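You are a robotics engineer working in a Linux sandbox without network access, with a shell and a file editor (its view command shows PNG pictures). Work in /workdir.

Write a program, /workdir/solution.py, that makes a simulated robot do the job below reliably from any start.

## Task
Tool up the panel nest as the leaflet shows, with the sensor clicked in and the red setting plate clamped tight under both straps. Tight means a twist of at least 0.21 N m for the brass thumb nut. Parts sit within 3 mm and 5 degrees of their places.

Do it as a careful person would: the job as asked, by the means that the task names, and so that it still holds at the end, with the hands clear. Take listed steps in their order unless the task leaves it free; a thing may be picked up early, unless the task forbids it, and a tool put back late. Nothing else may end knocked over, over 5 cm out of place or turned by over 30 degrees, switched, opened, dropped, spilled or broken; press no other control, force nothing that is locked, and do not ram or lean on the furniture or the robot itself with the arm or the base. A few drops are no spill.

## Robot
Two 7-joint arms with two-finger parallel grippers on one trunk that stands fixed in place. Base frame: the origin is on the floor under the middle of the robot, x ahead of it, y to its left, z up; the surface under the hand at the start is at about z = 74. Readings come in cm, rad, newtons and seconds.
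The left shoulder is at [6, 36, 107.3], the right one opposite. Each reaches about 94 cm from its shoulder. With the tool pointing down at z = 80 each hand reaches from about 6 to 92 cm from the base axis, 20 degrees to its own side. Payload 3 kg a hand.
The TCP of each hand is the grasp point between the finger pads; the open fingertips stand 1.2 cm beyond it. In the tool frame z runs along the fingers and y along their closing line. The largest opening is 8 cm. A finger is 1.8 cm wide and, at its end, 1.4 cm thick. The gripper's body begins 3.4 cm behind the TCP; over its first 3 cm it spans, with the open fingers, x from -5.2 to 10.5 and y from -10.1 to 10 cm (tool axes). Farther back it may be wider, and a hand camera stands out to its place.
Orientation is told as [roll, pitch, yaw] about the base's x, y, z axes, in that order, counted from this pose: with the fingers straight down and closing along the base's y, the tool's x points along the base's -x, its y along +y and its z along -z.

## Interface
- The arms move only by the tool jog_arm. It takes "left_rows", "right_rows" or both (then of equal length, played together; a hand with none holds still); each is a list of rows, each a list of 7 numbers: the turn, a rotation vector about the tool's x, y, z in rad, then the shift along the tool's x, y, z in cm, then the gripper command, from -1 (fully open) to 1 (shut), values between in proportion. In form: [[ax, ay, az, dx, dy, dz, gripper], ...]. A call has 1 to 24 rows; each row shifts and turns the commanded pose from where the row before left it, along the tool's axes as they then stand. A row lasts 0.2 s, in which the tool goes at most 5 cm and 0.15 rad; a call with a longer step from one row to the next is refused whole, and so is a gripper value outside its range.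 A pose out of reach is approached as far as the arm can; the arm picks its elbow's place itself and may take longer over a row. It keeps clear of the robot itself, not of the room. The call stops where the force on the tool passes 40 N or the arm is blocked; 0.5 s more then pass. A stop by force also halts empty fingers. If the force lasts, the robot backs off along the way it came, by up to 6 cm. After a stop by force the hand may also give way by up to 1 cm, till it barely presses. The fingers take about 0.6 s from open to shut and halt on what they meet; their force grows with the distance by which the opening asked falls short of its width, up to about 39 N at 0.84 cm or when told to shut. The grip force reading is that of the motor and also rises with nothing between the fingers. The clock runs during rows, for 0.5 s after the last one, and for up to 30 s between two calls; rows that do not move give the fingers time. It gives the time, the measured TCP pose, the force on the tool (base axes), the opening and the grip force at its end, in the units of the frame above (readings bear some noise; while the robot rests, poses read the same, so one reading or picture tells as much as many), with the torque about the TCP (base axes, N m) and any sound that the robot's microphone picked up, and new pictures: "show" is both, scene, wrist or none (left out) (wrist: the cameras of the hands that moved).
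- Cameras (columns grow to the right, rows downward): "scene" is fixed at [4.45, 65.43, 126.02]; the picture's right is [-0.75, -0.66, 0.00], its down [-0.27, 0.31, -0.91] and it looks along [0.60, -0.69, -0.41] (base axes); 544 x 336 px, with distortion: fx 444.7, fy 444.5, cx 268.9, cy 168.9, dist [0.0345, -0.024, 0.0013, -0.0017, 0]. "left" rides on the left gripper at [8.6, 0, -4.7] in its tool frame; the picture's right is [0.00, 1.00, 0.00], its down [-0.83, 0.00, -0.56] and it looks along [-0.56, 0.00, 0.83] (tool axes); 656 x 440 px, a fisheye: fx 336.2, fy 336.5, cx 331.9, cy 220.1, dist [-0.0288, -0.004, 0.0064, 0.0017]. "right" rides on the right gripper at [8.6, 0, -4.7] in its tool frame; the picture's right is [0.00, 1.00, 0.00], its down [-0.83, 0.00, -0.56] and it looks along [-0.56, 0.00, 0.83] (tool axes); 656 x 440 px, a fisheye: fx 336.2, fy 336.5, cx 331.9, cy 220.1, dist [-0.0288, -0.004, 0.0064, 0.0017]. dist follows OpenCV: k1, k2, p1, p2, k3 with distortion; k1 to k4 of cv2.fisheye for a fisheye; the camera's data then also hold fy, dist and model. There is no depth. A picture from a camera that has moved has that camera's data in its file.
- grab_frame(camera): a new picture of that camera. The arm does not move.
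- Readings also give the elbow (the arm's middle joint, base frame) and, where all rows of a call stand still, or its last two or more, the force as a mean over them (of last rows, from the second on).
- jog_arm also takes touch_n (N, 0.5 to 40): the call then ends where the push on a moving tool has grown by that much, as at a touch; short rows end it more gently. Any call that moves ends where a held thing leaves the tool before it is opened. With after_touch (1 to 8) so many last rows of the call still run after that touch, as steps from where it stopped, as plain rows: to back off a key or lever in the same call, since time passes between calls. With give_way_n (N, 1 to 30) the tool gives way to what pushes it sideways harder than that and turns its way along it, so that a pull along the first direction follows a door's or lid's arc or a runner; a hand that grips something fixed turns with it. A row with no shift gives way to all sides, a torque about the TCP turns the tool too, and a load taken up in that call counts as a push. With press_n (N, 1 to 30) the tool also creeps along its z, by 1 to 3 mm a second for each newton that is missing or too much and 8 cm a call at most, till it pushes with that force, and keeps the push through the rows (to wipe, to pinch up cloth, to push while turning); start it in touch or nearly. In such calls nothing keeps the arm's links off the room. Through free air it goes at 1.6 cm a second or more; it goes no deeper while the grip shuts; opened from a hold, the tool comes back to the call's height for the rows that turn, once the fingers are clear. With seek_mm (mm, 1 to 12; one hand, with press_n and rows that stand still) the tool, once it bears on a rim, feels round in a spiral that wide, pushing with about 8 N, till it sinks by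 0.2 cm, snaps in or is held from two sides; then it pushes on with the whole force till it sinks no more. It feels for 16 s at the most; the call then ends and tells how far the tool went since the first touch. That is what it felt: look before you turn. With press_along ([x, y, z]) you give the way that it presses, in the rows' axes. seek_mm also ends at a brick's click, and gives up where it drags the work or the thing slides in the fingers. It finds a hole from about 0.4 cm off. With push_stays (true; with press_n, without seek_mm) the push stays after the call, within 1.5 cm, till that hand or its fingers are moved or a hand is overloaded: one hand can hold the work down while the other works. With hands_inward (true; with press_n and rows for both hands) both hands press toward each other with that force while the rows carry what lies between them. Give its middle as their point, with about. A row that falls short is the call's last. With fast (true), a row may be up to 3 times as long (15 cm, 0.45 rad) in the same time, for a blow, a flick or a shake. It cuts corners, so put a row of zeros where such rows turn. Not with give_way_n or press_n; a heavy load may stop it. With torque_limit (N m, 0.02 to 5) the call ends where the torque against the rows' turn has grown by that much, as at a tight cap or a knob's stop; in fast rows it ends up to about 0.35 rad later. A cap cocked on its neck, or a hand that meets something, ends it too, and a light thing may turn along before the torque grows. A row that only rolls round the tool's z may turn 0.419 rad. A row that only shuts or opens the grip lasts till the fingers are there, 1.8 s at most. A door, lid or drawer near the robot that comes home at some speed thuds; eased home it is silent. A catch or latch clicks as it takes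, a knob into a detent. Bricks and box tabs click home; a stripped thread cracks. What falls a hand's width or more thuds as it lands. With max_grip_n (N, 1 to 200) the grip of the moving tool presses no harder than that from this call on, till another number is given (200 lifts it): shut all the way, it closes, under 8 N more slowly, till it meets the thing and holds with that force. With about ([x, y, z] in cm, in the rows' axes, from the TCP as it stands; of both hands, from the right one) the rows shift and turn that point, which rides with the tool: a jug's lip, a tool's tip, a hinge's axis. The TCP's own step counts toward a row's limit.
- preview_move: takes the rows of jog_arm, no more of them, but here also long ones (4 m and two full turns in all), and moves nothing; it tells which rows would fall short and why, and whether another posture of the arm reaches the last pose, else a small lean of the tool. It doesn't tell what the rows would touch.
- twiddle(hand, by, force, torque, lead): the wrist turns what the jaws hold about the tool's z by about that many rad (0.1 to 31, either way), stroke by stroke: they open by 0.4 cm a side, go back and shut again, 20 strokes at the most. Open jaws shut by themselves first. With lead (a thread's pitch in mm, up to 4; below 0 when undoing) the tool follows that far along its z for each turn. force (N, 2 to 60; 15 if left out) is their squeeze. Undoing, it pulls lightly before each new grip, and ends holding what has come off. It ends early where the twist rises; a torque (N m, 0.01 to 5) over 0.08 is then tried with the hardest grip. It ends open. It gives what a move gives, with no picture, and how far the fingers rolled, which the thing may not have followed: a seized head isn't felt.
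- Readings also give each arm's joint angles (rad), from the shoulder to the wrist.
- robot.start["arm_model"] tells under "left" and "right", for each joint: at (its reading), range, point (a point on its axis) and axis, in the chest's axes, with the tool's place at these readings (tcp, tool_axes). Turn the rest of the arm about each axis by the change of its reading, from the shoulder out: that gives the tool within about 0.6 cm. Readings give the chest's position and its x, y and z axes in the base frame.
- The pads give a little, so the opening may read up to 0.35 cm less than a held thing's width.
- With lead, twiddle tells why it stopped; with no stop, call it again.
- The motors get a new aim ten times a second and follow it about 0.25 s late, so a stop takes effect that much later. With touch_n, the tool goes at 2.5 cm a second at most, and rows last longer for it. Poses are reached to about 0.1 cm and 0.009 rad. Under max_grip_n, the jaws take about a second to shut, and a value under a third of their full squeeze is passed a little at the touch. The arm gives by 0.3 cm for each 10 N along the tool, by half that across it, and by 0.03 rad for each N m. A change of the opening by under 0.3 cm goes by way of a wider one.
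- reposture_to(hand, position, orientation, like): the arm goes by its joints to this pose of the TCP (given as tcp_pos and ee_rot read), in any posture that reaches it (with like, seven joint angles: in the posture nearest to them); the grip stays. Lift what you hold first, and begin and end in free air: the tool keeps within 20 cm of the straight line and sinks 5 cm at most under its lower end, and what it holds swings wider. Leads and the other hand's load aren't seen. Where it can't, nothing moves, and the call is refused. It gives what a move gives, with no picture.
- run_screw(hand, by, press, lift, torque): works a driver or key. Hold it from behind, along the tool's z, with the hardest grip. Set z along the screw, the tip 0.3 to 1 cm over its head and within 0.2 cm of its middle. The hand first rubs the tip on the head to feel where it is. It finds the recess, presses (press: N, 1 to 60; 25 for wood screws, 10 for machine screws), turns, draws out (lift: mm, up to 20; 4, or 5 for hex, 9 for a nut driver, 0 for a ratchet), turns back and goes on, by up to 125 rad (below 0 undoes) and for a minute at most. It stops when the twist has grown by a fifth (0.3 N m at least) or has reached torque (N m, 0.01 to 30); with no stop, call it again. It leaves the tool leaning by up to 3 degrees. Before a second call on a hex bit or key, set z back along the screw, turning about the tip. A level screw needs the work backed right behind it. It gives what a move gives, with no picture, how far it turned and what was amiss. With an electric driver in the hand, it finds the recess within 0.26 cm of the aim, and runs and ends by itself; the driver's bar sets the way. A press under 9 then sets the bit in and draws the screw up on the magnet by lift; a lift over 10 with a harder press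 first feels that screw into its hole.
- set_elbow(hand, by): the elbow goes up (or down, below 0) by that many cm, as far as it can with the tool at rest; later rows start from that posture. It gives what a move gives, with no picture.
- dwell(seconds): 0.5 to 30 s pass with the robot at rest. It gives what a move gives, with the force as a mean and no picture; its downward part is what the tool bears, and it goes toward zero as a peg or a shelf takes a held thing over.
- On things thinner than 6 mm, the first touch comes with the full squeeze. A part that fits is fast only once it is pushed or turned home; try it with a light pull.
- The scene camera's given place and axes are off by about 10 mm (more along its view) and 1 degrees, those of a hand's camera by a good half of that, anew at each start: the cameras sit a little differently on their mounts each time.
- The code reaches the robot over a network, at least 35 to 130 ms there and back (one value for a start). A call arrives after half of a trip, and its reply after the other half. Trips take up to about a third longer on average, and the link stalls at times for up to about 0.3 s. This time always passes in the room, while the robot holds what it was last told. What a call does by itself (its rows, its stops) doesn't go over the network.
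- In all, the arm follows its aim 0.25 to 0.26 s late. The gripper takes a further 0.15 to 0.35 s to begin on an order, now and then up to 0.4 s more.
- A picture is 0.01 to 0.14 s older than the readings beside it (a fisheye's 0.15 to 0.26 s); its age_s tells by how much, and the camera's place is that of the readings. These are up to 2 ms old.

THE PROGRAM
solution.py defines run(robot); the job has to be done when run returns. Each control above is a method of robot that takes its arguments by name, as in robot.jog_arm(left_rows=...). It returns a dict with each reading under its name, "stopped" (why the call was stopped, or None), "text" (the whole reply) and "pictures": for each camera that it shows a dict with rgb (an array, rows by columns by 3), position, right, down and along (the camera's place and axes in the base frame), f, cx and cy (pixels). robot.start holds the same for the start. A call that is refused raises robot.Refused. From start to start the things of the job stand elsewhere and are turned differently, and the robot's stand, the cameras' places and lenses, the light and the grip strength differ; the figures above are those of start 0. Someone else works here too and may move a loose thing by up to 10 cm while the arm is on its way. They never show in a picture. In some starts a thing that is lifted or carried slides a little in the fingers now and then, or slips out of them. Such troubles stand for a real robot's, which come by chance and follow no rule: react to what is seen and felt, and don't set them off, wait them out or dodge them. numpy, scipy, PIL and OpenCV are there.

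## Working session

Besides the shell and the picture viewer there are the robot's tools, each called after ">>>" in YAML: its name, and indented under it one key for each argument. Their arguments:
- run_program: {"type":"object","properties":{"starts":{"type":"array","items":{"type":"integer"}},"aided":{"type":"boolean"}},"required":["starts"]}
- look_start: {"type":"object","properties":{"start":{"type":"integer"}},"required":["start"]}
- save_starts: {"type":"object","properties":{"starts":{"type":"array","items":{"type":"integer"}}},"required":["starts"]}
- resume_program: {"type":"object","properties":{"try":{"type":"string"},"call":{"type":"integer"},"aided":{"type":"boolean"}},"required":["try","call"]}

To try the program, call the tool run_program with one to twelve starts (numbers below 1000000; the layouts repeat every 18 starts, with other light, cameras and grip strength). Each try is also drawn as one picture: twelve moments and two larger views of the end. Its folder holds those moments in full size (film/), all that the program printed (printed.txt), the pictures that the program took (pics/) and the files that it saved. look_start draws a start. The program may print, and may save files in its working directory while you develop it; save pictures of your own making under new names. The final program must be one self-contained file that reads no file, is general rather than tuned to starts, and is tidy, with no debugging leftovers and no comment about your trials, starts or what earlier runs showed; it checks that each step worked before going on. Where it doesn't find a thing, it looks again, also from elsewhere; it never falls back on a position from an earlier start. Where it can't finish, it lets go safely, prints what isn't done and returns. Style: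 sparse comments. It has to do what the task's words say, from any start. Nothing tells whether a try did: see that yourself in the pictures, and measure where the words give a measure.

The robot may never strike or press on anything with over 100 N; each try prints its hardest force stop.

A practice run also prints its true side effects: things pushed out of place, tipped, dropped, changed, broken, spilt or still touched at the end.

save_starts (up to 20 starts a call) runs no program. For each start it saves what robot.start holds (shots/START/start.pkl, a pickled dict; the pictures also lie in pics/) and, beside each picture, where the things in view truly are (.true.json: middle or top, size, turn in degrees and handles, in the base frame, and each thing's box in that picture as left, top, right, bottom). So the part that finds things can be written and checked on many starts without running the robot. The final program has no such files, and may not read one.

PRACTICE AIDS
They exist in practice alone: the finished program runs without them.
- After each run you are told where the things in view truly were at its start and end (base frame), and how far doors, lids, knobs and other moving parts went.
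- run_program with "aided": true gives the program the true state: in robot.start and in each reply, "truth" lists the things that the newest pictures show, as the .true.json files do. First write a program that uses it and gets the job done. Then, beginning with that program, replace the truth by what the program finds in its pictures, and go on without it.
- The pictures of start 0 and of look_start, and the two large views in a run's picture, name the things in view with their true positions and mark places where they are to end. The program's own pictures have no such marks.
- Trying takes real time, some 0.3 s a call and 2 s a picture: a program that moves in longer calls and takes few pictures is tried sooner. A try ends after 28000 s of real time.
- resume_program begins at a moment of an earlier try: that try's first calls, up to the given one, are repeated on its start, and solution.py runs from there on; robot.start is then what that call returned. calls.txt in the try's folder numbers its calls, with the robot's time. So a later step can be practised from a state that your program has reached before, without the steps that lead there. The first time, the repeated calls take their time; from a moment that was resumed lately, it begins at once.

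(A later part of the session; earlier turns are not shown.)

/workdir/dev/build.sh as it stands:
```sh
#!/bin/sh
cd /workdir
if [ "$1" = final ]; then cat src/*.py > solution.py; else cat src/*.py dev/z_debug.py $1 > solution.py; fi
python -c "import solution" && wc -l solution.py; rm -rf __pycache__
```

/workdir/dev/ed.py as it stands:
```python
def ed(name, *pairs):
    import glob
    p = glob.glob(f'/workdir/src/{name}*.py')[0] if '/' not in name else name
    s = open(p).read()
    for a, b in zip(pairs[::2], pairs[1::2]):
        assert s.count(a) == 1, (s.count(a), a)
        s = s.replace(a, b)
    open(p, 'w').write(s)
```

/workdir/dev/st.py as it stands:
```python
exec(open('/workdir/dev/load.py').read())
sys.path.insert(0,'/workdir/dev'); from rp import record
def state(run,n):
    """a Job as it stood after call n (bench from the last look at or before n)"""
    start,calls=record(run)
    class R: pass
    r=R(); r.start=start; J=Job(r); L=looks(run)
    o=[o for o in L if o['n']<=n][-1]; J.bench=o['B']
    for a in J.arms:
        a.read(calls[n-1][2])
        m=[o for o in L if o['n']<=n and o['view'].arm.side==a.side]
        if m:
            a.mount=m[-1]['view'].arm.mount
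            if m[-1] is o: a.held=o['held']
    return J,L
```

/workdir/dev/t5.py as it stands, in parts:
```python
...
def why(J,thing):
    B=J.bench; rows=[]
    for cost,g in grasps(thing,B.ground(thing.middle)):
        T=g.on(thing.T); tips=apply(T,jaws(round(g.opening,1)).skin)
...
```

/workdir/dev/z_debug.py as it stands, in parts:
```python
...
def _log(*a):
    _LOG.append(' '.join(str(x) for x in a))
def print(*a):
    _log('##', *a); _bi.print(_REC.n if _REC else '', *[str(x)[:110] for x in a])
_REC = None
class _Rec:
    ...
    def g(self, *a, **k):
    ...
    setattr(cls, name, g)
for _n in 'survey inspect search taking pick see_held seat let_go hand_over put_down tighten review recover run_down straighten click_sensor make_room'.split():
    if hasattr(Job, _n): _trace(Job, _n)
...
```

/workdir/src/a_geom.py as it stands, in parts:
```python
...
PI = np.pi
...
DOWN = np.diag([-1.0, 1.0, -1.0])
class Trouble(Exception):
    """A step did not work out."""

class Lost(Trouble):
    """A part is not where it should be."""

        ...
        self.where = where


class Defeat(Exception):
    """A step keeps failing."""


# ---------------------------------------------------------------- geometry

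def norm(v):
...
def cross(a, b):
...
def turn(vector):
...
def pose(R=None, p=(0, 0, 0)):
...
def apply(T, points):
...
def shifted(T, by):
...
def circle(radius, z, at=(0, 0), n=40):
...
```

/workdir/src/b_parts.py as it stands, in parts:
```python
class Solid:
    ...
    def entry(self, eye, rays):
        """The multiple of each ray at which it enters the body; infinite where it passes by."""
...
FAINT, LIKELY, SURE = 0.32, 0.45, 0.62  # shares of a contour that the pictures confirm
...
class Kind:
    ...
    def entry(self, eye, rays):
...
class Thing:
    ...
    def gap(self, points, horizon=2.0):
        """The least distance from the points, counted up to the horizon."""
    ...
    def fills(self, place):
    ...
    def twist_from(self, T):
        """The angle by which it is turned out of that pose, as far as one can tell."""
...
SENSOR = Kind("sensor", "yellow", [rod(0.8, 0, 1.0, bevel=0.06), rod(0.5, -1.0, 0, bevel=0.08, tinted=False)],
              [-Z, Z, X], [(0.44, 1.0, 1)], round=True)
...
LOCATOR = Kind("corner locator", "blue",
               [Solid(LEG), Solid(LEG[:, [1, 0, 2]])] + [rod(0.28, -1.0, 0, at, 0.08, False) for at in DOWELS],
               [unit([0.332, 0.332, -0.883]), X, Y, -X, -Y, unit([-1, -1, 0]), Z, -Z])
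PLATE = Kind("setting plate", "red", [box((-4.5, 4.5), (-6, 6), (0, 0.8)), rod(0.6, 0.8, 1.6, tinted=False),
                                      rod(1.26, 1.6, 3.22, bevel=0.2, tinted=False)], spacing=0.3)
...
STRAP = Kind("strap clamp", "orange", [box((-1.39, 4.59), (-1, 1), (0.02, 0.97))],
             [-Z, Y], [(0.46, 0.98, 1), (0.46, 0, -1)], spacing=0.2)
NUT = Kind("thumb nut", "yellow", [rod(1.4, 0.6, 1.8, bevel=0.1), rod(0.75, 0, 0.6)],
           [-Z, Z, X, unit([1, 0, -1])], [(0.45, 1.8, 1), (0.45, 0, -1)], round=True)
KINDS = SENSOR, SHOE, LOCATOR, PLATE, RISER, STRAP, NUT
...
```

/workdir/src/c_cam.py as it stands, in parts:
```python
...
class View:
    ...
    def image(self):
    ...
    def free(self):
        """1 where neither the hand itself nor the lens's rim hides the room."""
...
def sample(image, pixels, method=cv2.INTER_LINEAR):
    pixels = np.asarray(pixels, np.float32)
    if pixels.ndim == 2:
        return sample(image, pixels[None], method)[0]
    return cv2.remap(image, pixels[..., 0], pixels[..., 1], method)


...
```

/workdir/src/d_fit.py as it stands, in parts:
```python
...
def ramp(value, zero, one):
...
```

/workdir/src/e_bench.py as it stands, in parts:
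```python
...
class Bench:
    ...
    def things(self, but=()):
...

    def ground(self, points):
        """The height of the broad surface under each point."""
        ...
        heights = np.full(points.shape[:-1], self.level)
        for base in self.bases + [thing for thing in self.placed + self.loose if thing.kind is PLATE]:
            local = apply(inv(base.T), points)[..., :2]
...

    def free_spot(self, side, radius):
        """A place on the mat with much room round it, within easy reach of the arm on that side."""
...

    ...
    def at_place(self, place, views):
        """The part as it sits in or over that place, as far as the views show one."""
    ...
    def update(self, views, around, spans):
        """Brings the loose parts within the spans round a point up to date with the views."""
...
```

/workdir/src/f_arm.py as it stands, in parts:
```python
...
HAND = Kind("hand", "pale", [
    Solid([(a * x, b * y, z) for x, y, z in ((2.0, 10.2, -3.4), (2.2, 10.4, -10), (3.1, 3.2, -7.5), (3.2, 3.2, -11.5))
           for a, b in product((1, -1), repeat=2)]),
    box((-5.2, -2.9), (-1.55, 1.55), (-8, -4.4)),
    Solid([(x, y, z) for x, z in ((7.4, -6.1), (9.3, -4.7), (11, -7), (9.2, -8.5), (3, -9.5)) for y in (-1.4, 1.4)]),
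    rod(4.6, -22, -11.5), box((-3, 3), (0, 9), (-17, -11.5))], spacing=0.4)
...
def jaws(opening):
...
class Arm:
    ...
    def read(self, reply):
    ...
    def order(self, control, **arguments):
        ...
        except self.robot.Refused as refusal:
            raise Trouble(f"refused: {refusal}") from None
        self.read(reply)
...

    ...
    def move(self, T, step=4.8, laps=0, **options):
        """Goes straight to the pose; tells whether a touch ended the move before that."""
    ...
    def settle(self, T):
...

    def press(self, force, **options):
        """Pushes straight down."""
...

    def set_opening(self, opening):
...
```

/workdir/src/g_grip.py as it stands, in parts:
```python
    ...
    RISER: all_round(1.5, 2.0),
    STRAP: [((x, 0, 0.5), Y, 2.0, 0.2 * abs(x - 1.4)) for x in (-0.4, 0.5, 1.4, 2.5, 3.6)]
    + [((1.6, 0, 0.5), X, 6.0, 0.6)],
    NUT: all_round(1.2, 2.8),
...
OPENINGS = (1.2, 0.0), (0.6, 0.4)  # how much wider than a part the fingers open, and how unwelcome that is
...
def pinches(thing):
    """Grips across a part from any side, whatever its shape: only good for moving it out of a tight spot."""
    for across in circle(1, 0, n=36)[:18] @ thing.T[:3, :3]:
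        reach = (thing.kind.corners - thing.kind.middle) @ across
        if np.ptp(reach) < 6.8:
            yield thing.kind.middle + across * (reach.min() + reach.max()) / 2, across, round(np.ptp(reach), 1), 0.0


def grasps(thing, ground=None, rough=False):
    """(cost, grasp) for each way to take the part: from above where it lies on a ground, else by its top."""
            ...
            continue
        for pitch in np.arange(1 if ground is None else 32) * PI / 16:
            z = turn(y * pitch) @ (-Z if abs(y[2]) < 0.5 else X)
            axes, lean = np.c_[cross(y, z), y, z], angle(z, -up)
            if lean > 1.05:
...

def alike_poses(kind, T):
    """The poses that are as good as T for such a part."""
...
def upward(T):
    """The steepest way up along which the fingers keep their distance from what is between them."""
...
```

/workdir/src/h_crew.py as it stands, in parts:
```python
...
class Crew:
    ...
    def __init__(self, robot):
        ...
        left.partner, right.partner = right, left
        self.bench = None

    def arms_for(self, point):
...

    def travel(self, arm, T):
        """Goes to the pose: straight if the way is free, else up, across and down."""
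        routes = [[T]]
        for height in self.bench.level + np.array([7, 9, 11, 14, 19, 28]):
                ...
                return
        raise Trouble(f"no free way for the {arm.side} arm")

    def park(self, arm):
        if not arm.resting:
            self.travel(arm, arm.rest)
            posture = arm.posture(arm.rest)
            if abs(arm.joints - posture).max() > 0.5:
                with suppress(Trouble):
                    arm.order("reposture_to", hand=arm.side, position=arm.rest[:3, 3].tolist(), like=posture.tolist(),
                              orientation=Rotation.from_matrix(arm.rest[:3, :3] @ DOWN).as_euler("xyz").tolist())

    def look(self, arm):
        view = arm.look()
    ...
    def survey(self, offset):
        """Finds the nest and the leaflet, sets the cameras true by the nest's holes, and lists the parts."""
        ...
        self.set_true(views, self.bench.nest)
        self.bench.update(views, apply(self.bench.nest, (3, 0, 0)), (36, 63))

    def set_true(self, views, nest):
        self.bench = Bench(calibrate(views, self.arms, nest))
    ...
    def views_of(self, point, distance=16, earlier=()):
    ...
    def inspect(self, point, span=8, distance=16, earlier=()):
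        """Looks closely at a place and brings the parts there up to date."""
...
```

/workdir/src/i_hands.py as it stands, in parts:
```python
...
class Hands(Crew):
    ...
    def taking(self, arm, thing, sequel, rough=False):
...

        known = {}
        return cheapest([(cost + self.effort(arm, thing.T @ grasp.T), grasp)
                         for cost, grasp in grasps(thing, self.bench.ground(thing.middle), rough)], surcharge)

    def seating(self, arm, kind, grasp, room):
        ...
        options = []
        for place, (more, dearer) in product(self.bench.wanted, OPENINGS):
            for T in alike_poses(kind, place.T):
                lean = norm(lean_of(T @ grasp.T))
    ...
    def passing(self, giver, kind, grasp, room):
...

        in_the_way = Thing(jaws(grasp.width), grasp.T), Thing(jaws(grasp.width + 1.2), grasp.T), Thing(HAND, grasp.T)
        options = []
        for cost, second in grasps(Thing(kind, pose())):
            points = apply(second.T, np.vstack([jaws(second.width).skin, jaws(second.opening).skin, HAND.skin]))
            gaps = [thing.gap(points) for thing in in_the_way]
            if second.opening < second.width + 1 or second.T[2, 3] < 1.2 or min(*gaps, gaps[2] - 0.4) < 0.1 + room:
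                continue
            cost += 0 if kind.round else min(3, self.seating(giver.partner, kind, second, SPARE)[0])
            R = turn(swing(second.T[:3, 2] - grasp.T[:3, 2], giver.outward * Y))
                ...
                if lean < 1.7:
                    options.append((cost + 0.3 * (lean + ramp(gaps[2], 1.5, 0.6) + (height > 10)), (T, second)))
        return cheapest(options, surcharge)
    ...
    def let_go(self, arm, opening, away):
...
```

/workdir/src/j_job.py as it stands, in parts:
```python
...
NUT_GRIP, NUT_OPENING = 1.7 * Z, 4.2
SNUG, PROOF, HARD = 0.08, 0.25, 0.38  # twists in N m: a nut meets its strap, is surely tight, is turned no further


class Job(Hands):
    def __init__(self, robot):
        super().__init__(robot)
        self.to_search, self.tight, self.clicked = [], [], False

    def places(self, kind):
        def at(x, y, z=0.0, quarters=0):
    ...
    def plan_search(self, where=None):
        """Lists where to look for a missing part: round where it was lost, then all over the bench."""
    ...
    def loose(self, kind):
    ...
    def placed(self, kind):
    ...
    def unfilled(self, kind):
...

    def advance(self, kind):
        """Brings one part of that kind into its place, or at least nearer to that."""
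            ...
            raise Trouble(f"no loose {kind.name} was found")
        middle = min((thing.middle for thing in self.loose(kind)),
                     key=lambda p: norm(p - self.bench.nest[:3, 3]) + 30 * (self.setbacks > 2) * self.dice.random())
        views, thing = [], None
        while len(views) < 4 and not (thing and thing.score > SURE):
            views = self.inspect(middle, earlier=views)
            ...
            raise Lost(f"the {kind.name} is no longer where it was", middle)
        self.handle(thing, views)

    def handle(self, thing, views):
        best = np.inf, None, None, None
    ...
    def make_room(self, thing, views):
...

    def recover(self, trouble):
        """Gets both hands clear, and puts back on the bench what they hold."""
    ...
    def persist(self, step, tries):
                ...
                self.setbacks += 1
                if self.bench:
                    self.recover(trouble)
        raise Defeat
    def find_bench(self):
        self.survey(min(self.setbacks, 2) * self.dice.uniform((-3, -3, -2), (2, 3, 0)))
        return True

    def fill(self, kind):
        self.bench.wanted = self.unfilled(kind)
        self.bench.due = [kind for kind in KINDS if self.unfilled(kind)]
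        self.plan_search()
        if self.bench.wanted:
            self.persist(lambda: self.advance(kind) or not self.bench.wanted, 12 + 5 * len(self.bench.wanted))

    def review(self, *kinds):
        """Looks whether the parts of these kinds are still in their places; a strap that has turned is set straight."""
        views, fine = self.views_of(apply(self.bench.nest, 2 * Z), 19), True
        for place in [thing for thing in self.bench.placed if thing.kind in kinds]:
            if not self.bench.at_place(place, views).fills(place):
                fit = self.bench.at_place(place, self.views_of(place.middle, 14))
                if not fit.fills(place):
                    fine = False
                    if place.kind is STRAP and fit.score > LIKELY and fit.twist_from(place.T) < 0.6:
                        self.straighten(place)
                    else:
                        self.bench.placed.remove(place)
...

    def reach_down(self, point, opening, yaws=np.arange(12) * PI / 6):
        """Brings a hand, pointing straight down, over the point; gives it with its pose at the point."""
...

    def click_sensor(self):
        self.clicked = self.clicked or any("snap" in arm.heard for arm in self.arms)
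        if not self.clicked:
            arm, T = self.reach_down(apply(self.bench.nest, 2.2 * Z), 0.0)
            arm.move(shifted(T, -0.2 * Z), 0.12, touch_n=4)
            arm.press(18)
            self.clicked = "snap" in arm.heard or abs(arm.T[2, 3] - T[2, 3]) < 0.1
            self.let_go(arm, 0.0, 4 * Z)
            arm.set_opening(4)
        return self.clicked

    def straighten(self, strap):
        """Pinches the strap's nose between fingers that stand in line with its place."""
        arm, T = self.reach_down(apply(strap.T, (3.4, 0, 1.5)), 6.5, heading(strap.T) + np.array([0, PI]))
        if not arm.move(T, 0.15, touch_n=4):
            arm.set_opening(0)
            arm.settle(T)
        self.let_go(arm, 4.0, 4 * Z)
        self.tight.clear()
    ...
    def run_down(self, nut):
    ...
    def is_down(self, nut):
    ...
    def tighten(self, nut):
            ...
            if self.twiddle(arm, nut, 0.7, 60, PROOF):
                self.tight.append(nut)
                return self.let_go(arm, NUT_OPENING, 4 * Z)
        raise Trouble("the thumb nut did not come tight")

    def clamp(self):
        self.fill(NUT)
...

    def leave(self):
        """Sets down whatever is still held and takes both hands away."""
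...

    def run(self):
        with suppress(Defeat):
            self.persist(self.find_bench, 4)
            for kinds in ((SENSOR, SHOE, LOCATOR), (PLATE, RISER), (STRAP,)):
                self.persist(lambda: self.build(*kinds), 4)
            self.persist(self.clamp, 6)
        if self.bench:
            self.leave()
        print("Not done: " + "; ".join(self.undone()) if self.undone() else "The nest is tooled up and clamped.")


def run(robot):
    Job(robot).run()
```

```bash
cd /workdir && cp -r src /tmp/src_before && python - <<'E'
import sys; sys.path.insert(0,'dev')
from ed import ed
ed('a_', '''class Defeat(Exception):
    """A step keeps failing."""


''', '')
ed('c_', '''    if pixels.ndim == 2:
        return sample''', '''    if not pixels.size:
        return np.zeros(pixels.shape[:-1] + image.shape[2:])
    if pixels.ndim == 2:
        return sample''')
ed('e_', '''    def ground(self, points):''', '''    def ground(self, points, but=()):''',
 '''        for base in self.bases + [thing for thing in self.placed + self.loose if thing.kind is PLATE]:''',
 '''        for base in self.bases + [thing for thing in self.things(but) if thing.kind is PLATE]:''',
 '''    def free_spot(self''', '''    def covered(self, thing):
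        return any(other.entry(thing.middle, Z) < np.inf for other in self.placed + self.loose if other is not thing)

    def free_spot(self''')
ed('g_', '''    for across in circle(1, 0, n=36)[:18] @ thing.T[:3, :3]:
        reach = (thing.kind.corners - thing.kind.middle) @ across
        if np.ptp(reach) < 6.8:
            yield thing.kind.middle + across * (reach.min() + reach.max()) / 2, across, round(np.ptp(reach), 1), 0.0
''', '''    for across, aside in product(circle(1, 0, n=36)[:18] @ thing.T[:3, :3], (0, 0.5, -0.5)):
        reach = (thing.kind.corners - thing.kind.middle) @ across
        at = thing.kind.middle + across * (reach.min() + reach.max()) / 2 + aside * cross(across, thing.T[2, :3])
        if np.ptp(reach) < 6.8:
            yield at, across, round(np.ptp(reach), 1), 2 * abs(aside)
''', '''        for pitch in np.arange(1 if ground is None else 32) * PI / 16:
            z = turn(y * pitch) @ (-Z if abs(y[2]) < 0.5 else X)
''', '''        for pitch in np.arange(1 if ground is None else 32) * PI / 16:
            z = turn(y * pitch) @ (-up if rough else -Z if abs(y[2]) < 0.5 else X)
''', '''    STRAP: [((x, 0, 0.5), Y, 2.0, 0.2 * abs(x - 1.4)) for x in (-0.4, 0.5, 1.4, 2.5, 3.6)]
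    + [((1.6, 0, 0.5), X, 6.0, 0.6)],''', '''    STRAP: [((x, 0, 0.5), across, width, 0.2 * abs(x - 1.4)) for x in (-0.4, 0.5, 1.4, 2.5, 3.6)
            for across, width in ((Y, 2.0), (Z, 1.0))] + [((1.6, 0, 0.5), X, 6.0, 0.6)],''')
ed('h_', '''    def travel(self, arm, T):
        """Goes to the pose: straight if the way is free, else up, across and down."""
''', '''    def try_routes(self, arm, T):
        """Goes to the pose, straight or else up, across and down; tells whether a way was free."""
''', '''                return
        raise Trouble(f"no free way for the {arm.side} arm")

    def park(self, arm):
        if not arm.resting:
            self.travel(arm, arm.rest)
            posture = arm.posture(arm.rest)
            if abs(arm.joints - posture).max() > 0.5:
                with suppress(Trouble):
                    arm.order("reposture_to", hand=arm.side, position=arm.rest[:3, 3].tolist(), like=posture.tolist(),
                              orientation=Rotation.from_matrix(arm.rest[:3, :3] @ DOWN).as_euler("xyz").tolist())
''', '''                return True
        return False

    def travel(self, arm, T):
        if not self.try_routes(arm, T):
            self.park(arm)
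            if not self.try_routes(arm, T):
                raise Trouble(f"no free way for the {arm.side} arm")

    def park(self, arm):
        """Takes the arm aside, and unwinds it."""
        if arm.resting:
            return
        if not self.try_routes(arm, arm.rest):
            arm.move(pose(arm.T, (*arm.T[:2, 3], arm.rest[2, 3])), 0.5, touch_n=8)
            arm.unwind()
        elif abs(arm.joints - arm.posture(arm.rest)).max() > 0.5:
            with suppress(Refusal):
                arm.unwind()
''')
ed('a_', '''class Lost(Trouble):''', '''class Refusal(Trouble):
    """The robot did not take an order."""


class Lost(Trouble):''')
ed('f_', 'raise Trouble(f"refused: {refusal}") from None', 'raise Refusal(refusal) from None',
 '''    def press(self, force''', '''    def unwind(self):
        """Goes by the joints to the resting pose, in the arm's plainest posture."""
        self.order("reposture_to", hand=self.side, position=self.rest[:3, 3].tolist(),
                   orientation=Rotation.from_matrix(self.rest[:3, :3] @ DOWN).as_euler("xyz").tolist(),
                   like=self.posture(self.rest).tolist())

    def press(self, force''')
ed('i_', '''        for place, (more, dearer) in product(self.bench.wanted, OPENINGS):
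''', '''        for place, (more, dearer) in product([place for place in self.bench.wanted if place.kind is kind], OPENINGS):
''', '''            points = apply(second.T, np.vstack([jaws(second.width).skin, jaws(second.opening).skin, HAND.skin]))
            gaps = [thing.gap(points) for thing in in_the_way]
            if second.opening < second.width + 1 or second.T[2, 3] < 1.2 or min(*gaps, gaps[2] - 0.4) < 0.1 + room:
                continue
''', '''            if second.opening < second.width + 1 or second.T[2, 3] < 1.2:
                continue
            fingers_gap, body_gap = hands_apart(grasp, second)
            if min(fingers_gap, body_gap - 0.4) < 0.1 + room:
                continue
''', 'ramp(gaps[2], 1.5, 0.6)', 'ramp(body_gap, 1.5, 0.6)',
'''        in_the_way = Thing(jaws(grasp.width), grasp.T), Thing(jaws(grasp.width + 1.2), grasp.T), Thing(HAND, grasp.T)
''', '')
ed('g_', '''def alike_poses(''', '''def hands_apart(first, second):
    """How near a second hand gets to the first one's fingers and body while it comes to a part and the first leaves."""
    points = apply(second.T, np.vstack([jaws(second.width).skin, jaws(second.opening).skin, HAND.skin]))
    in_the_way = [Thing(kind, first.T) for kind in (jaws(first.width), jaws(first.width + 1.2), HAND)]
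    gaps = np.full(3, np.inf)
    for distance, along in product((0, 0.7, 1.5, 2.5, 4, 6), (-second.T[:3, 2], first.T[:3, 2])):
        if gaps.min() > 0:
            gaps = np.minimum(gaps, [thing.gap(points + distance * along) for thing in in_the_way])
    return min(gaps[:2]), gaps[2]


def alike_poses(''')
s=open('src/j_job.py').read()
def cut(a,b,new):
    global s
    i,j=s.index(a),s.index(b); assert i<j; s=s[:i]+new+s[j:]
cut('''    def advance(self, kind):''','''        middle = min((thing.middle for thing in self.loose(kind)),''','''    def search(self, kind):
        while self.to_search and len(self.loose(kind)) < len(self.bench.wanted):
            with suppress(Trouble):
                self.inspect(*self.to_search.pop(0))

    def advance(self, kind):
        """Brings one part of that kind into its place, or at least nearer to that."""
        if not self.loose(kind):
            self.plan_search()
            raise Trouble(f"no loose {kind.name} was found")
''')
cut('''    def recover(self, trouble):''','''    def reach_down(''','''    def review(self):
        """Looks whether the parts that show are still in their places; a strap that has turned is set straight."""
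        views, fine = self.views_of(apply(self.bench.nest, 2 * Z), 19), True
        for place in [thing for thing in self.bench.placed if thing.kind is not NUT and not self.bench.covered(thing)]:
            if not self.bench.at_place(place, views).fills(place):
                fit = self.bench.at_place(place, self.views_of(place.middle, 14))
                if not fit.fills(place):
                    fine = False
                    if place.kind is STRAP and fit.score > LIKELY and fit.twist_from(place.T) < 0.6:
                        self.straighten(place)
                    else:
                        self.bench.placed.remove(place)
        self.doubt = not fine

''')
cut('''    def click_sensor(self):''','''    def straighten(''','''    def click_sensor(self):
        if not any("snap" in arm.heard for arm in self.arms):
            arm, T = self.reach_down(apply(self.bench.nest, 2.2 * Z), 0.0)
            arm.move(shifted(T, -0.2 * Z), 0.12, touch_n=4)
            arm.press(18)
            home = "snap" in arm.heard or abs(arm.T[2, 3] - T[2, 3]) < 0.1
            self.let_go(arm, 0.0, 4 * Z)
            arm.set_opening(4)
            if not home:
                raise Trouble("the sensor did not click in")
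        self.clicked = True

''')
cut('''    def clamp(self):''','''    def leave(self):''','''    def take_stock(self):
        """Notes which places are to be filled next; gives their kind."""
        due = [kind for kind in KINDS if self.unfilled(kind)]
        kind = due[0] if due else None
        if due != self.bench.due:
            self.plan_search()
            self.doubt = self.doubt or kind in (PLATE, STRAP, NUT)
        self.bench.due, self.bench.wanted = due, self.unfilled(kind) if due else []
        return kind

    def step(self):
        """Does what is due next."""
        if not self.surveyed:
            return self.survey(min(self.setbacks, 2) * self.dice.uniform((-3, -3, -2), (2, 3, 0)))
        for arm in self.arms:
            if arm.held:
                self.park(arm.partner)
                return (self.put_down, self.put_down, self.seat, self.hand_over)[self.setbacks % 4](arm)
        self.search(self.take_stock())
        kind = self.take_stock()
        for plate in self.loose(PLATE):
            if self.bench.ground(plate.middle, [plate]) > self.bench.level + 1.8:
                return self.make_room(*self.examine(plate))
        if self.doubt and self.bench.placed:
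            return self.review()
        if kind is not SENSOR and not self.clicked:
            return self.click_sensor()
        if kind:
            return self.advance(kind)
        slack = min((nut for nut in self.placed(NUT) if nut not in self.tight), key=self.is_down)
        return self.tighten(slack) if self.is_down(slack) else self.run_down(slack)

    def undone(self):
        if not self.surveyed:
            return ["the nest was not found"]
        faults = {f"{len(self.unfilled(kind))} x {kind.name} not in place": self.unfilled(kind) for kind in KINDS}
        faults.update({"the sensor is not clicked in": not self.clicked, "a thumb nut is not tight": len(self.tight) < 2,
                       "the last check is not passed": self.doubt})
        return [fault for fault, applies in faults.items() if applies]

    def recover(self, trouble):
        """Gets both hands clear of the bench."""
        if isinstance(trouble, Lost):
            self.plan_search(trouble.where)
            self.doubt = True
        for arm in self.arms:
            with suppress(Trouble):
                if not arm.held and arm.grip == 1:
                    arm.set_opening(arm.opening + 1.0)
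                if arm.T[2, 3] < self.bench.level + 10:
                    arm.move(shifted(arm.T, 5 * (Z if arm.held else upward(arm.T))), 1.0)

''')
cut('''    def run(self):''','''        if self.bench:
            self.leave()''','''    def run(self):
        for _ in range(MOST_STEPS):
            if not self.undone() or self.setbacks > MOST_SETBACKS:
                break
            try:
                self.step()
                self.setbacks = 0
            except Exception as trouble:
                print("Setback:", trouble)
                self.setbacks += 1
                if self.bench:
                    self.recover(trouble)
''')
open('src/j_job.py','w').write(s)
ed('j_', '''        middle = min((thing.middle for thing in self.loose(kind)),
                     key=lambda p: norm(p - self.bench.nest[:3, 3]) + 30 * (self.setbacks > 2) * self.dice.random())
        views, thing = [], None
''', '''        chance = 30 * (self.setbacks > 2)
        self.handle(*self.examine(min(self.loose(kind), key=lambda thing: norm(thing.middle - self.bench.nest[:3, 3])
                                      + chance * self.dice.random())))

    def examine(self, thing):
        """The part as it shows in new, close views, and those views."""
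        kind, middle, views, thing = thing.kind, thing.middle, [], None
''', '''        self.handle(thing, views)

    def handle''', '''        return thing, views

    def handle''',
'''        self.to_search, self.tight, self.clicked = [], [], False
''', '''        self.to_search, self.tight, self.clicked = [], [], False
        self.doubt = False  # whether the parts in the nest are to be looked over
''', '''            arm.set_opening(0)
            arm.settle(T)
''', '''            arm.set_opening(0)
            arm.move(T, 0.1)
''', '''                self.tight.append(nut)
''', '''                self.tight.append(nut)
                self.doubt = True
''', '''is turned no further
''', '''is turned no further
MOST_STEPS, MOST_SETBACKS = 110, 12
''')
ed('h_', '''        self.bench = None
''', '''        self.bench, self.surveyed = None, False
''', '''(36, 63))
''', '''(36, 63))
        self.surveyed = True
''')
ed('dev/z_debug.py', "def print(*a):\n    _log('##', *a);", "def print(*a):\n    if a[1:] and isinstance(a[1], Exception) and not isinstance(a[1], Trouble): _log(_tb.format_exc()); a = ('BUG', *a)\n    _log('##', *a);", "'survey inspect search taking", "'survey inspect taking")
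E
cat src/j_job.py | sed -n 1,110p; cat dev/t7.py dev/t6.py
```

```text
# ---------------------------------------------------------------- the job

NUT_START, NUT_SEAT, LEAD = 3.9, 3.1, 1.25  # a nut's height on the first thread and on the strap; the pitch in mm
NUT_GRIP, NUT_OPENING = 1.7 * Z, 4.2
SNUG, PROOF, HARD = 0.08, 0.25, 0.38  # twists in N m: a nut meets its strap, is surely tight, is turned no further
MOST_STEPS, MOST_SETBACKS = 110, 12


class Job(Hands):
    def __init__(self, robot):
        super().__init__(robot)
        self.to_search, self.tight, self.clicked = [], [], False
        self.doubt = False  # whether the parts in the nest are to be looked over

    def places(self, kind):
        def at(x, y, z=0.0, quarters=0):
            return Thing(kind, self.bench.nest @ pose(turn(Z * quarters * PI / 2), (x, y, z)))

        corners = (1, 1), (-1, 1), (-1, -1), (1, -1)
        return {SENSOR: [at(0, 0)],
                SHOE: [at(2.0 * a, 3.4 * b) for a, b in corners],
                LOCATOR: [at(4.525 * a, 6.025 * b, 0, n) for n, (a, b) in enumerate(corners)],
                PLATE: [at(0, 0, 1.2)],
                RISER: [at(0, side * STUD_AT) for side in (1, -1)],
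                STRAP: [at(0, side * STUD_AT, 2.1, -side) for side in (1, -1)],
                NUT: [at(0, side * STUD_AT, NUT_START) for side in (1, -1)]}[kind]

    def plan_search(self, where=None):
        """Lists where to look for a missing part: round where it was lost, then all over the bench."""
        places = apply(self.bench.nest, list(product((-27, -13, 1, 15), np.arange(-56, 57, 16), (-1,))))
        places += self.dice.uniform(-3, 3, 3) * (1, 1, 0)
        centre = self.bench.nest[:3, 3] if where is None else np.r_[where[:2], self.bench.ground(where) + 1]
        self.to_search = [(place, 16, 20) for place in sorted(places, key=lambda place: norm(place - centre))]
        if where is not None:
            self.to_search[:0] = (centre, 12, 16), (centre, 25, 25)

    def loose(self, kind):
        return [thing for thing in self.bench.loose if thing.kind is kind]

    def placed(self, kind):
        return [thing for thing in self.bench.placed if thing.kind is kind]

    def unfilled(self, kind):
        return [place for place in self.places(kind) if not any(map(place.same_as, self.bench.placed))]

    def search(self, kind):
        while self.to_search and len(self.loose(kind)) < len(self.bench.wanted):
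            with suppress(Trouble):
                self.inspect(*self.to_search.pop(0))

    def advance(self, kind):
        """Brings one part of that kind into its place, or at least nearer to that."""
        if not self.loose(kind):
            self.plan_search()
            raise Trouble(f"no loose {kind.name} was found")
        chance = 30 * (self.setbacks > 2)
        self.handle(*self.examine(min(self.loose(kind), key=lambda thing: norm(thing.middle - self.bench.nest[:3, 3])
                                      + chance * self.dice.random())))

    def examine(self, thing):
        """The part as it shows in new, close views, and those views."""
        kind, middle, views, thing = thing.kind, thing.middle, [], None
        while len(views) < 4 and not (thing and thing.score > SURE):
            views = self.inspect(middle, earlier=views)
            thing = min((thing for thing in self.loose(kind) if norm(thing.middle - middle) < 3.5),
                        key=lambda thing: norm(thing.middle - middle), default=None)
        if not thing:
            raise Lost(f"the {kind.name} is no longer where it was", middle)
        return thing, views

    def handle(self, thing, views):
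        best = np.inf, None, None, None
        for (extra, sequel), (rank, arm) in product(((0, self.seating), (1.2, self.passing), (2, self.laying)),
                                                    enumerate(self.arms_for(thing.middle))):
            if extra + 0.8 * rank + 0.5 < best[0]:
                cost, grasp = self.taking(arm, thing, sequel)
                best = min(best, (extra + cost, arm, grasp, sequel), key=lambda plan: plan[0])
        _, arm, grasp, sequel = best
        if grasp is None:
            return self.make_room(thing, views)
        self.pick(arm, thing, grasp, views)
        if sequel == self.laying:
            return self.put_down(arm)
        if sequel == self.passing:
            self.hand_over(arm)
            arm = arm.partner
        self.seat(arm)

    def make_room(self, thing, views):
        """Moves a part that the fingers cannot get at properly, or else a neighbour of it, to a free spot."""
        near = [other for other in self.bench.loose if other.gap(thing.middle[None], 6) < 5]
        near.sort(key=lambda other: norm(other.middle - thing.middle))
        for other, rough, arm in product(near, (False, True), self.arms_for(thing.middle)):
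            _, grasp = self.taking(arm, other, self.laying, rough)
            if grasp:
                self.pick(arm, other, grasp, views)
                return self.put_down(arm)
        raise Trouble(f"the fingers cannot get at the {thing.kind.name}")

    def review(self):
        """Looks whether the parts that show are still in their places; a strap that has turned is set straight."""
        views, fine = self.views_of(apply(self.bench.nest, 2 * Z), 19), True
        for place in [thing for thing in self.bench.placed if thing.kind is not NUT and not self.bench.covered(thing)]:
            if not self.bench.at_place(place, views).fills(place):
                fit = self.bench.at_place(place, self.views_of(place.middle, 14))
                if not fit.fills(place):
                    fine = False
                    if place.kind is STRAP and fit.score > LIKELY and fit.twist_from(place.T) < 0.6:
                        self.straighten(place)
                    else:
# random hard placements: can the planner get the part seated?
exec(open('/workdir/dev/t6.py').read().split("\nif __name__=='__main__':\n  for s in map(int,sys.argv[1:]):\n    J=from_truth")[0])
rng=np.random.default_rng(int(sys.argv[1])); fails=0
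for it in range(int(sys.argv[2])):
    s=int(rng.integers(18)); r=R(); r.start=pickle.load(open(f'shots/{s}/start.pkl','rb')); J=Job(r)
    N=pose(p=(rng.choice([60,65,70]),rng.choice([-15,-10,0,10]),76)); J.bench=B=Bench(N)
    L=Thing(LEAFLET,N@pose(turn(Z*rng.uniform(-.08,.08)),(rng.uniform(18.5,23),rng.uniform(-12,12),-2))); B.fixtures.append(L)
    for a in J.arms: a.T=a.rest
    kind=[SENSOR,SHOE,LOCATOR,RISER,STRAP,NUT][rng.integers(6)]
    for k in KINDS[:KINDS.index(kind)]: B.placed+=J.places(k)
    B.wanted=J.places(kind); rng.shuffle(B.wanted); B.placed+=B.wanted[1:]; B.wanted=B.wanted[:1]
    while True:
        down=kind.rests[rng.integers(len(kind.rests))]; p=apply(N,[rng.uniform(-12,30),rng.uniform(-40,45),0])
        t=Thing(kind,kind.resting(turn(Z*rng.uniform(0,7))@turn(swing(down,-Z)),p,B.ground(p)))
        pts=apply(t.T,kind.skin)
        near=min((o.gap(pts+.1*Z,4),o.kind.name) for o in B.things() if not (B.ground(p)>75 and o.kind in (NEST,RACKS,PLATE)))
        if B.gap(pts+.1*Z)>0.05 and near[0]<2.5 and p[0]<97: break
    out=[]; t0=time.time()
    def pick(arm,thing,grasp,views):
        out.append('R' if grasp.rough else 'p'); B.loose.remove(thing); arm.held=Thing(kind,inv(grasp.T)); arm.opening=grasp.width-.1
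    def put_down(arm):
        T,_=J.planned(J.laying,arm); d=min(apply(pose(T),kind.rests if not kind.round else [turn(Z*a)@q for q in kind.rests for a in np.arange(0,6.3,.1)]),key=lambda d:d[2])
        u=Thing(kind,kind.resting(turn(swing(d,-Z))@T[:3,:3],T[:3,3],B.level))
        if kind in (RISER,STRAP) and T[2,2]<-.8: u=Thing(kind,kind.resting(np.eye(3),T[:3,3],B.level))
        B.loose.append(u); arm.held=None; out.append('L%.0f'%np.degrees(u.tilt))
    def hand_over(arm):
        T,g=J.planned(J.passing,arm); arm.partner.held=Thing(kind,inv(g.T)); arm.partner.opening=g.width-.1; arm.held=None; out.append('H')
    def seat(arm): J.planned(J.seating,arm); arm.held=None; out.append('S')
    J.pick,J.put_down,J.hand_over,J.seat=pick,put_down,hand_over,seat; B.loose=[t]
    try:
        for _ in range(4):
            if B.loose: J.handle(B.loose[0],[])
    except Trouble as e: out.append(str(e)[:22])
    if out[-1]!='S' or len(out)>5: print(kind.name,'t%.0f'%np.degrees(t.tilt),t.middle.round(1),'rel',(t.middle-N[:3,3]).round(1),'%.1f %s'%near,apply(inv(L.T),t.middle).round(0) if near[1]=='leaflet' else '',*out,'%.0fs'%(time.time()-t0),flush=True)
exec(open('/workdir/dev/t4.py').read().split("if __name__")[0])
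def from_truth(s):
    r=R(); r.start=pickle.load(open(f'shots/{s}/start.pkl','rb')); J=Job(r)
    views=[View(a,r.start['pictures'][a.side]) for a in J.arms]
    ms=[match_holes(find_rings(v,np.array([62,0,76.]),30,.1)) for v in views]
    if not any(ms): return None
    N=max(filter(None,ms),key=lambda m:len(m[0]))[2]; N=pose(p=(round(N[0,3]/5)*5,round(N[1,3]/5)*5,76))
    J.bench=B=Bench(N); B.fixtures.append(Thing(LEAFLET,N@pose(p=(19,0,-2))))
    B.loose=[thing_of(t) for t in truth(s)]
    for a in J.arms: a.T=a.rest
    return J
if __name__=='__main__':
  for s in map(int,sys.argv[1:]):
    J=from_truth(s)
    print('==',s,J and (J.bench.nest[:2,3],len(J.bench.loose),dry(J)),flush=True)
```

```bash
cd /workdir && python - <<'E'
import sys; sys.path.insert(0,'dev')
from ed import ed
ed('j_', '''            self.doubt = self.doubt or kind in (PLATE, STRAP, NUT)
''', '''            self.doubt = True
''')
ed('i_', 'grasps(thing, self.bench.ground(thing.middle), rough)', 'grasps(thing, ground, rough)', '''        known = {}
''', '''        known, ground = {}, self.bench.ground(thing.middle, [thing])
''')
ed('dev/t5.py','B.ground(thing.middle)','B.ground(thing.middle,[thing])')
E
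cat > /tmp/a.py <<'E'
exec(open('/workdir/dev/st.py').read())
for run,n,kind in (('012_start5',580,PLATE),('012_start7',660,STRAP),('012_start6',329,LOCATOR),('012_start5',300,LOCATOR)):
    J,L=state(run,n); t=min(J.loose(kind),key=lambda t:norm(t.middle-J.bench.nest[:3,3])); J.bench.wanted=J.unfilled(kind)
    def pick(arm,thing,g,v): print(run,arm.side,thing.middle,g.width,g.opening,g.rough,g.T[:3].T.round(2).tolist(),np.linalg.det(g.T))
    J.pick=pick; J.put_down=lambda a:print('lay'); J.seat=lambda a:print('seat'); J.hand_over=lambda a:print('pass')
    t0=time.time()
    try: J.handle(t,[])
    except Trouble as e: print(e)
    print('%.0fs'%(time.time()-t0))
E
python /tmp/a.py; (timeout 450 python dev/t7.py 1 45 > /tmp/o1 & timeout 450 python dev/t7.py 2 45 > /tmp/o2; wait); cat /tmp/o1 /tmp/o2
```

```text
012_start5 right [ 73.871 -23.763  75.959] 2.5 3.7 False [[-0.5, 0.87, 0.0], [0.87, 0.5, 0.0], [0.0, 0.0, -1.0], [0.0, 0.0, 2.74]] 1.0
seat
1s
012_start7 right [ 67.411 -13.94   77.016] 1.0 2.2 False [[-0.71, -0.71, 0.0], [0.0, 0.0, 1.0], [-0.71, 0.71, 0.0], [3.84, -0.75, 0.5]] 1.0
pass
seat
7s
012_start6 left [72.513 10.537 75.007] 1.2 2.4 False [[-0.0, 0.0, 1.0], [1.0, 0.0, 0.0], [0.0, 1.0, -0.0], [0.6, -2.21, 1.05]] 1.0
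pass
seat
3s
012_start5 right [80.475  0.754 75.602] 3.7 4.9 True [[-0.87, 0.28, 0.41], [0.45, 0.76, 0.46], [-0.18, 0.58, -0.79], [-0.15, -0.45, 1.99]] 1.0000000000000009
lay
9s
clamp riser t90 [96.4 17.  75. ] rel [26.4 17.  -1. ] 0.5 leaflet [ 6. 22.  1.] the fingers cannot get 5s
corner locator t90 [ 78.7 -31.2  75. ] rel [ 18.7 -16.2  -1. ] 1.2 leaflet [ -0. -25.   1.] p L90 p L28 p S 12s
corner locator t90 [81.4 -2.5 75.9] rel [16.4 -2.5 -0.1] 2.3 leaflet [-4.  7.  2.] p L90 p L0 p S 28s
corner locator t90 [ 79.9 -24.1  75.9] rel [ 9.9 -9.1 -0.1] 1.3 nest  p L90 p L0 p S 26s
lifter shoe t180 [91.6 -5.  74.6] rel [21.6 -5.  -1.4] 0.3 leaflet [-1.  4.  1.] the fingers cannot get 11s
```

```bash
cd /workdir && dev/build.sh dev/chaos.py
```

```text
1835 solution.py
```

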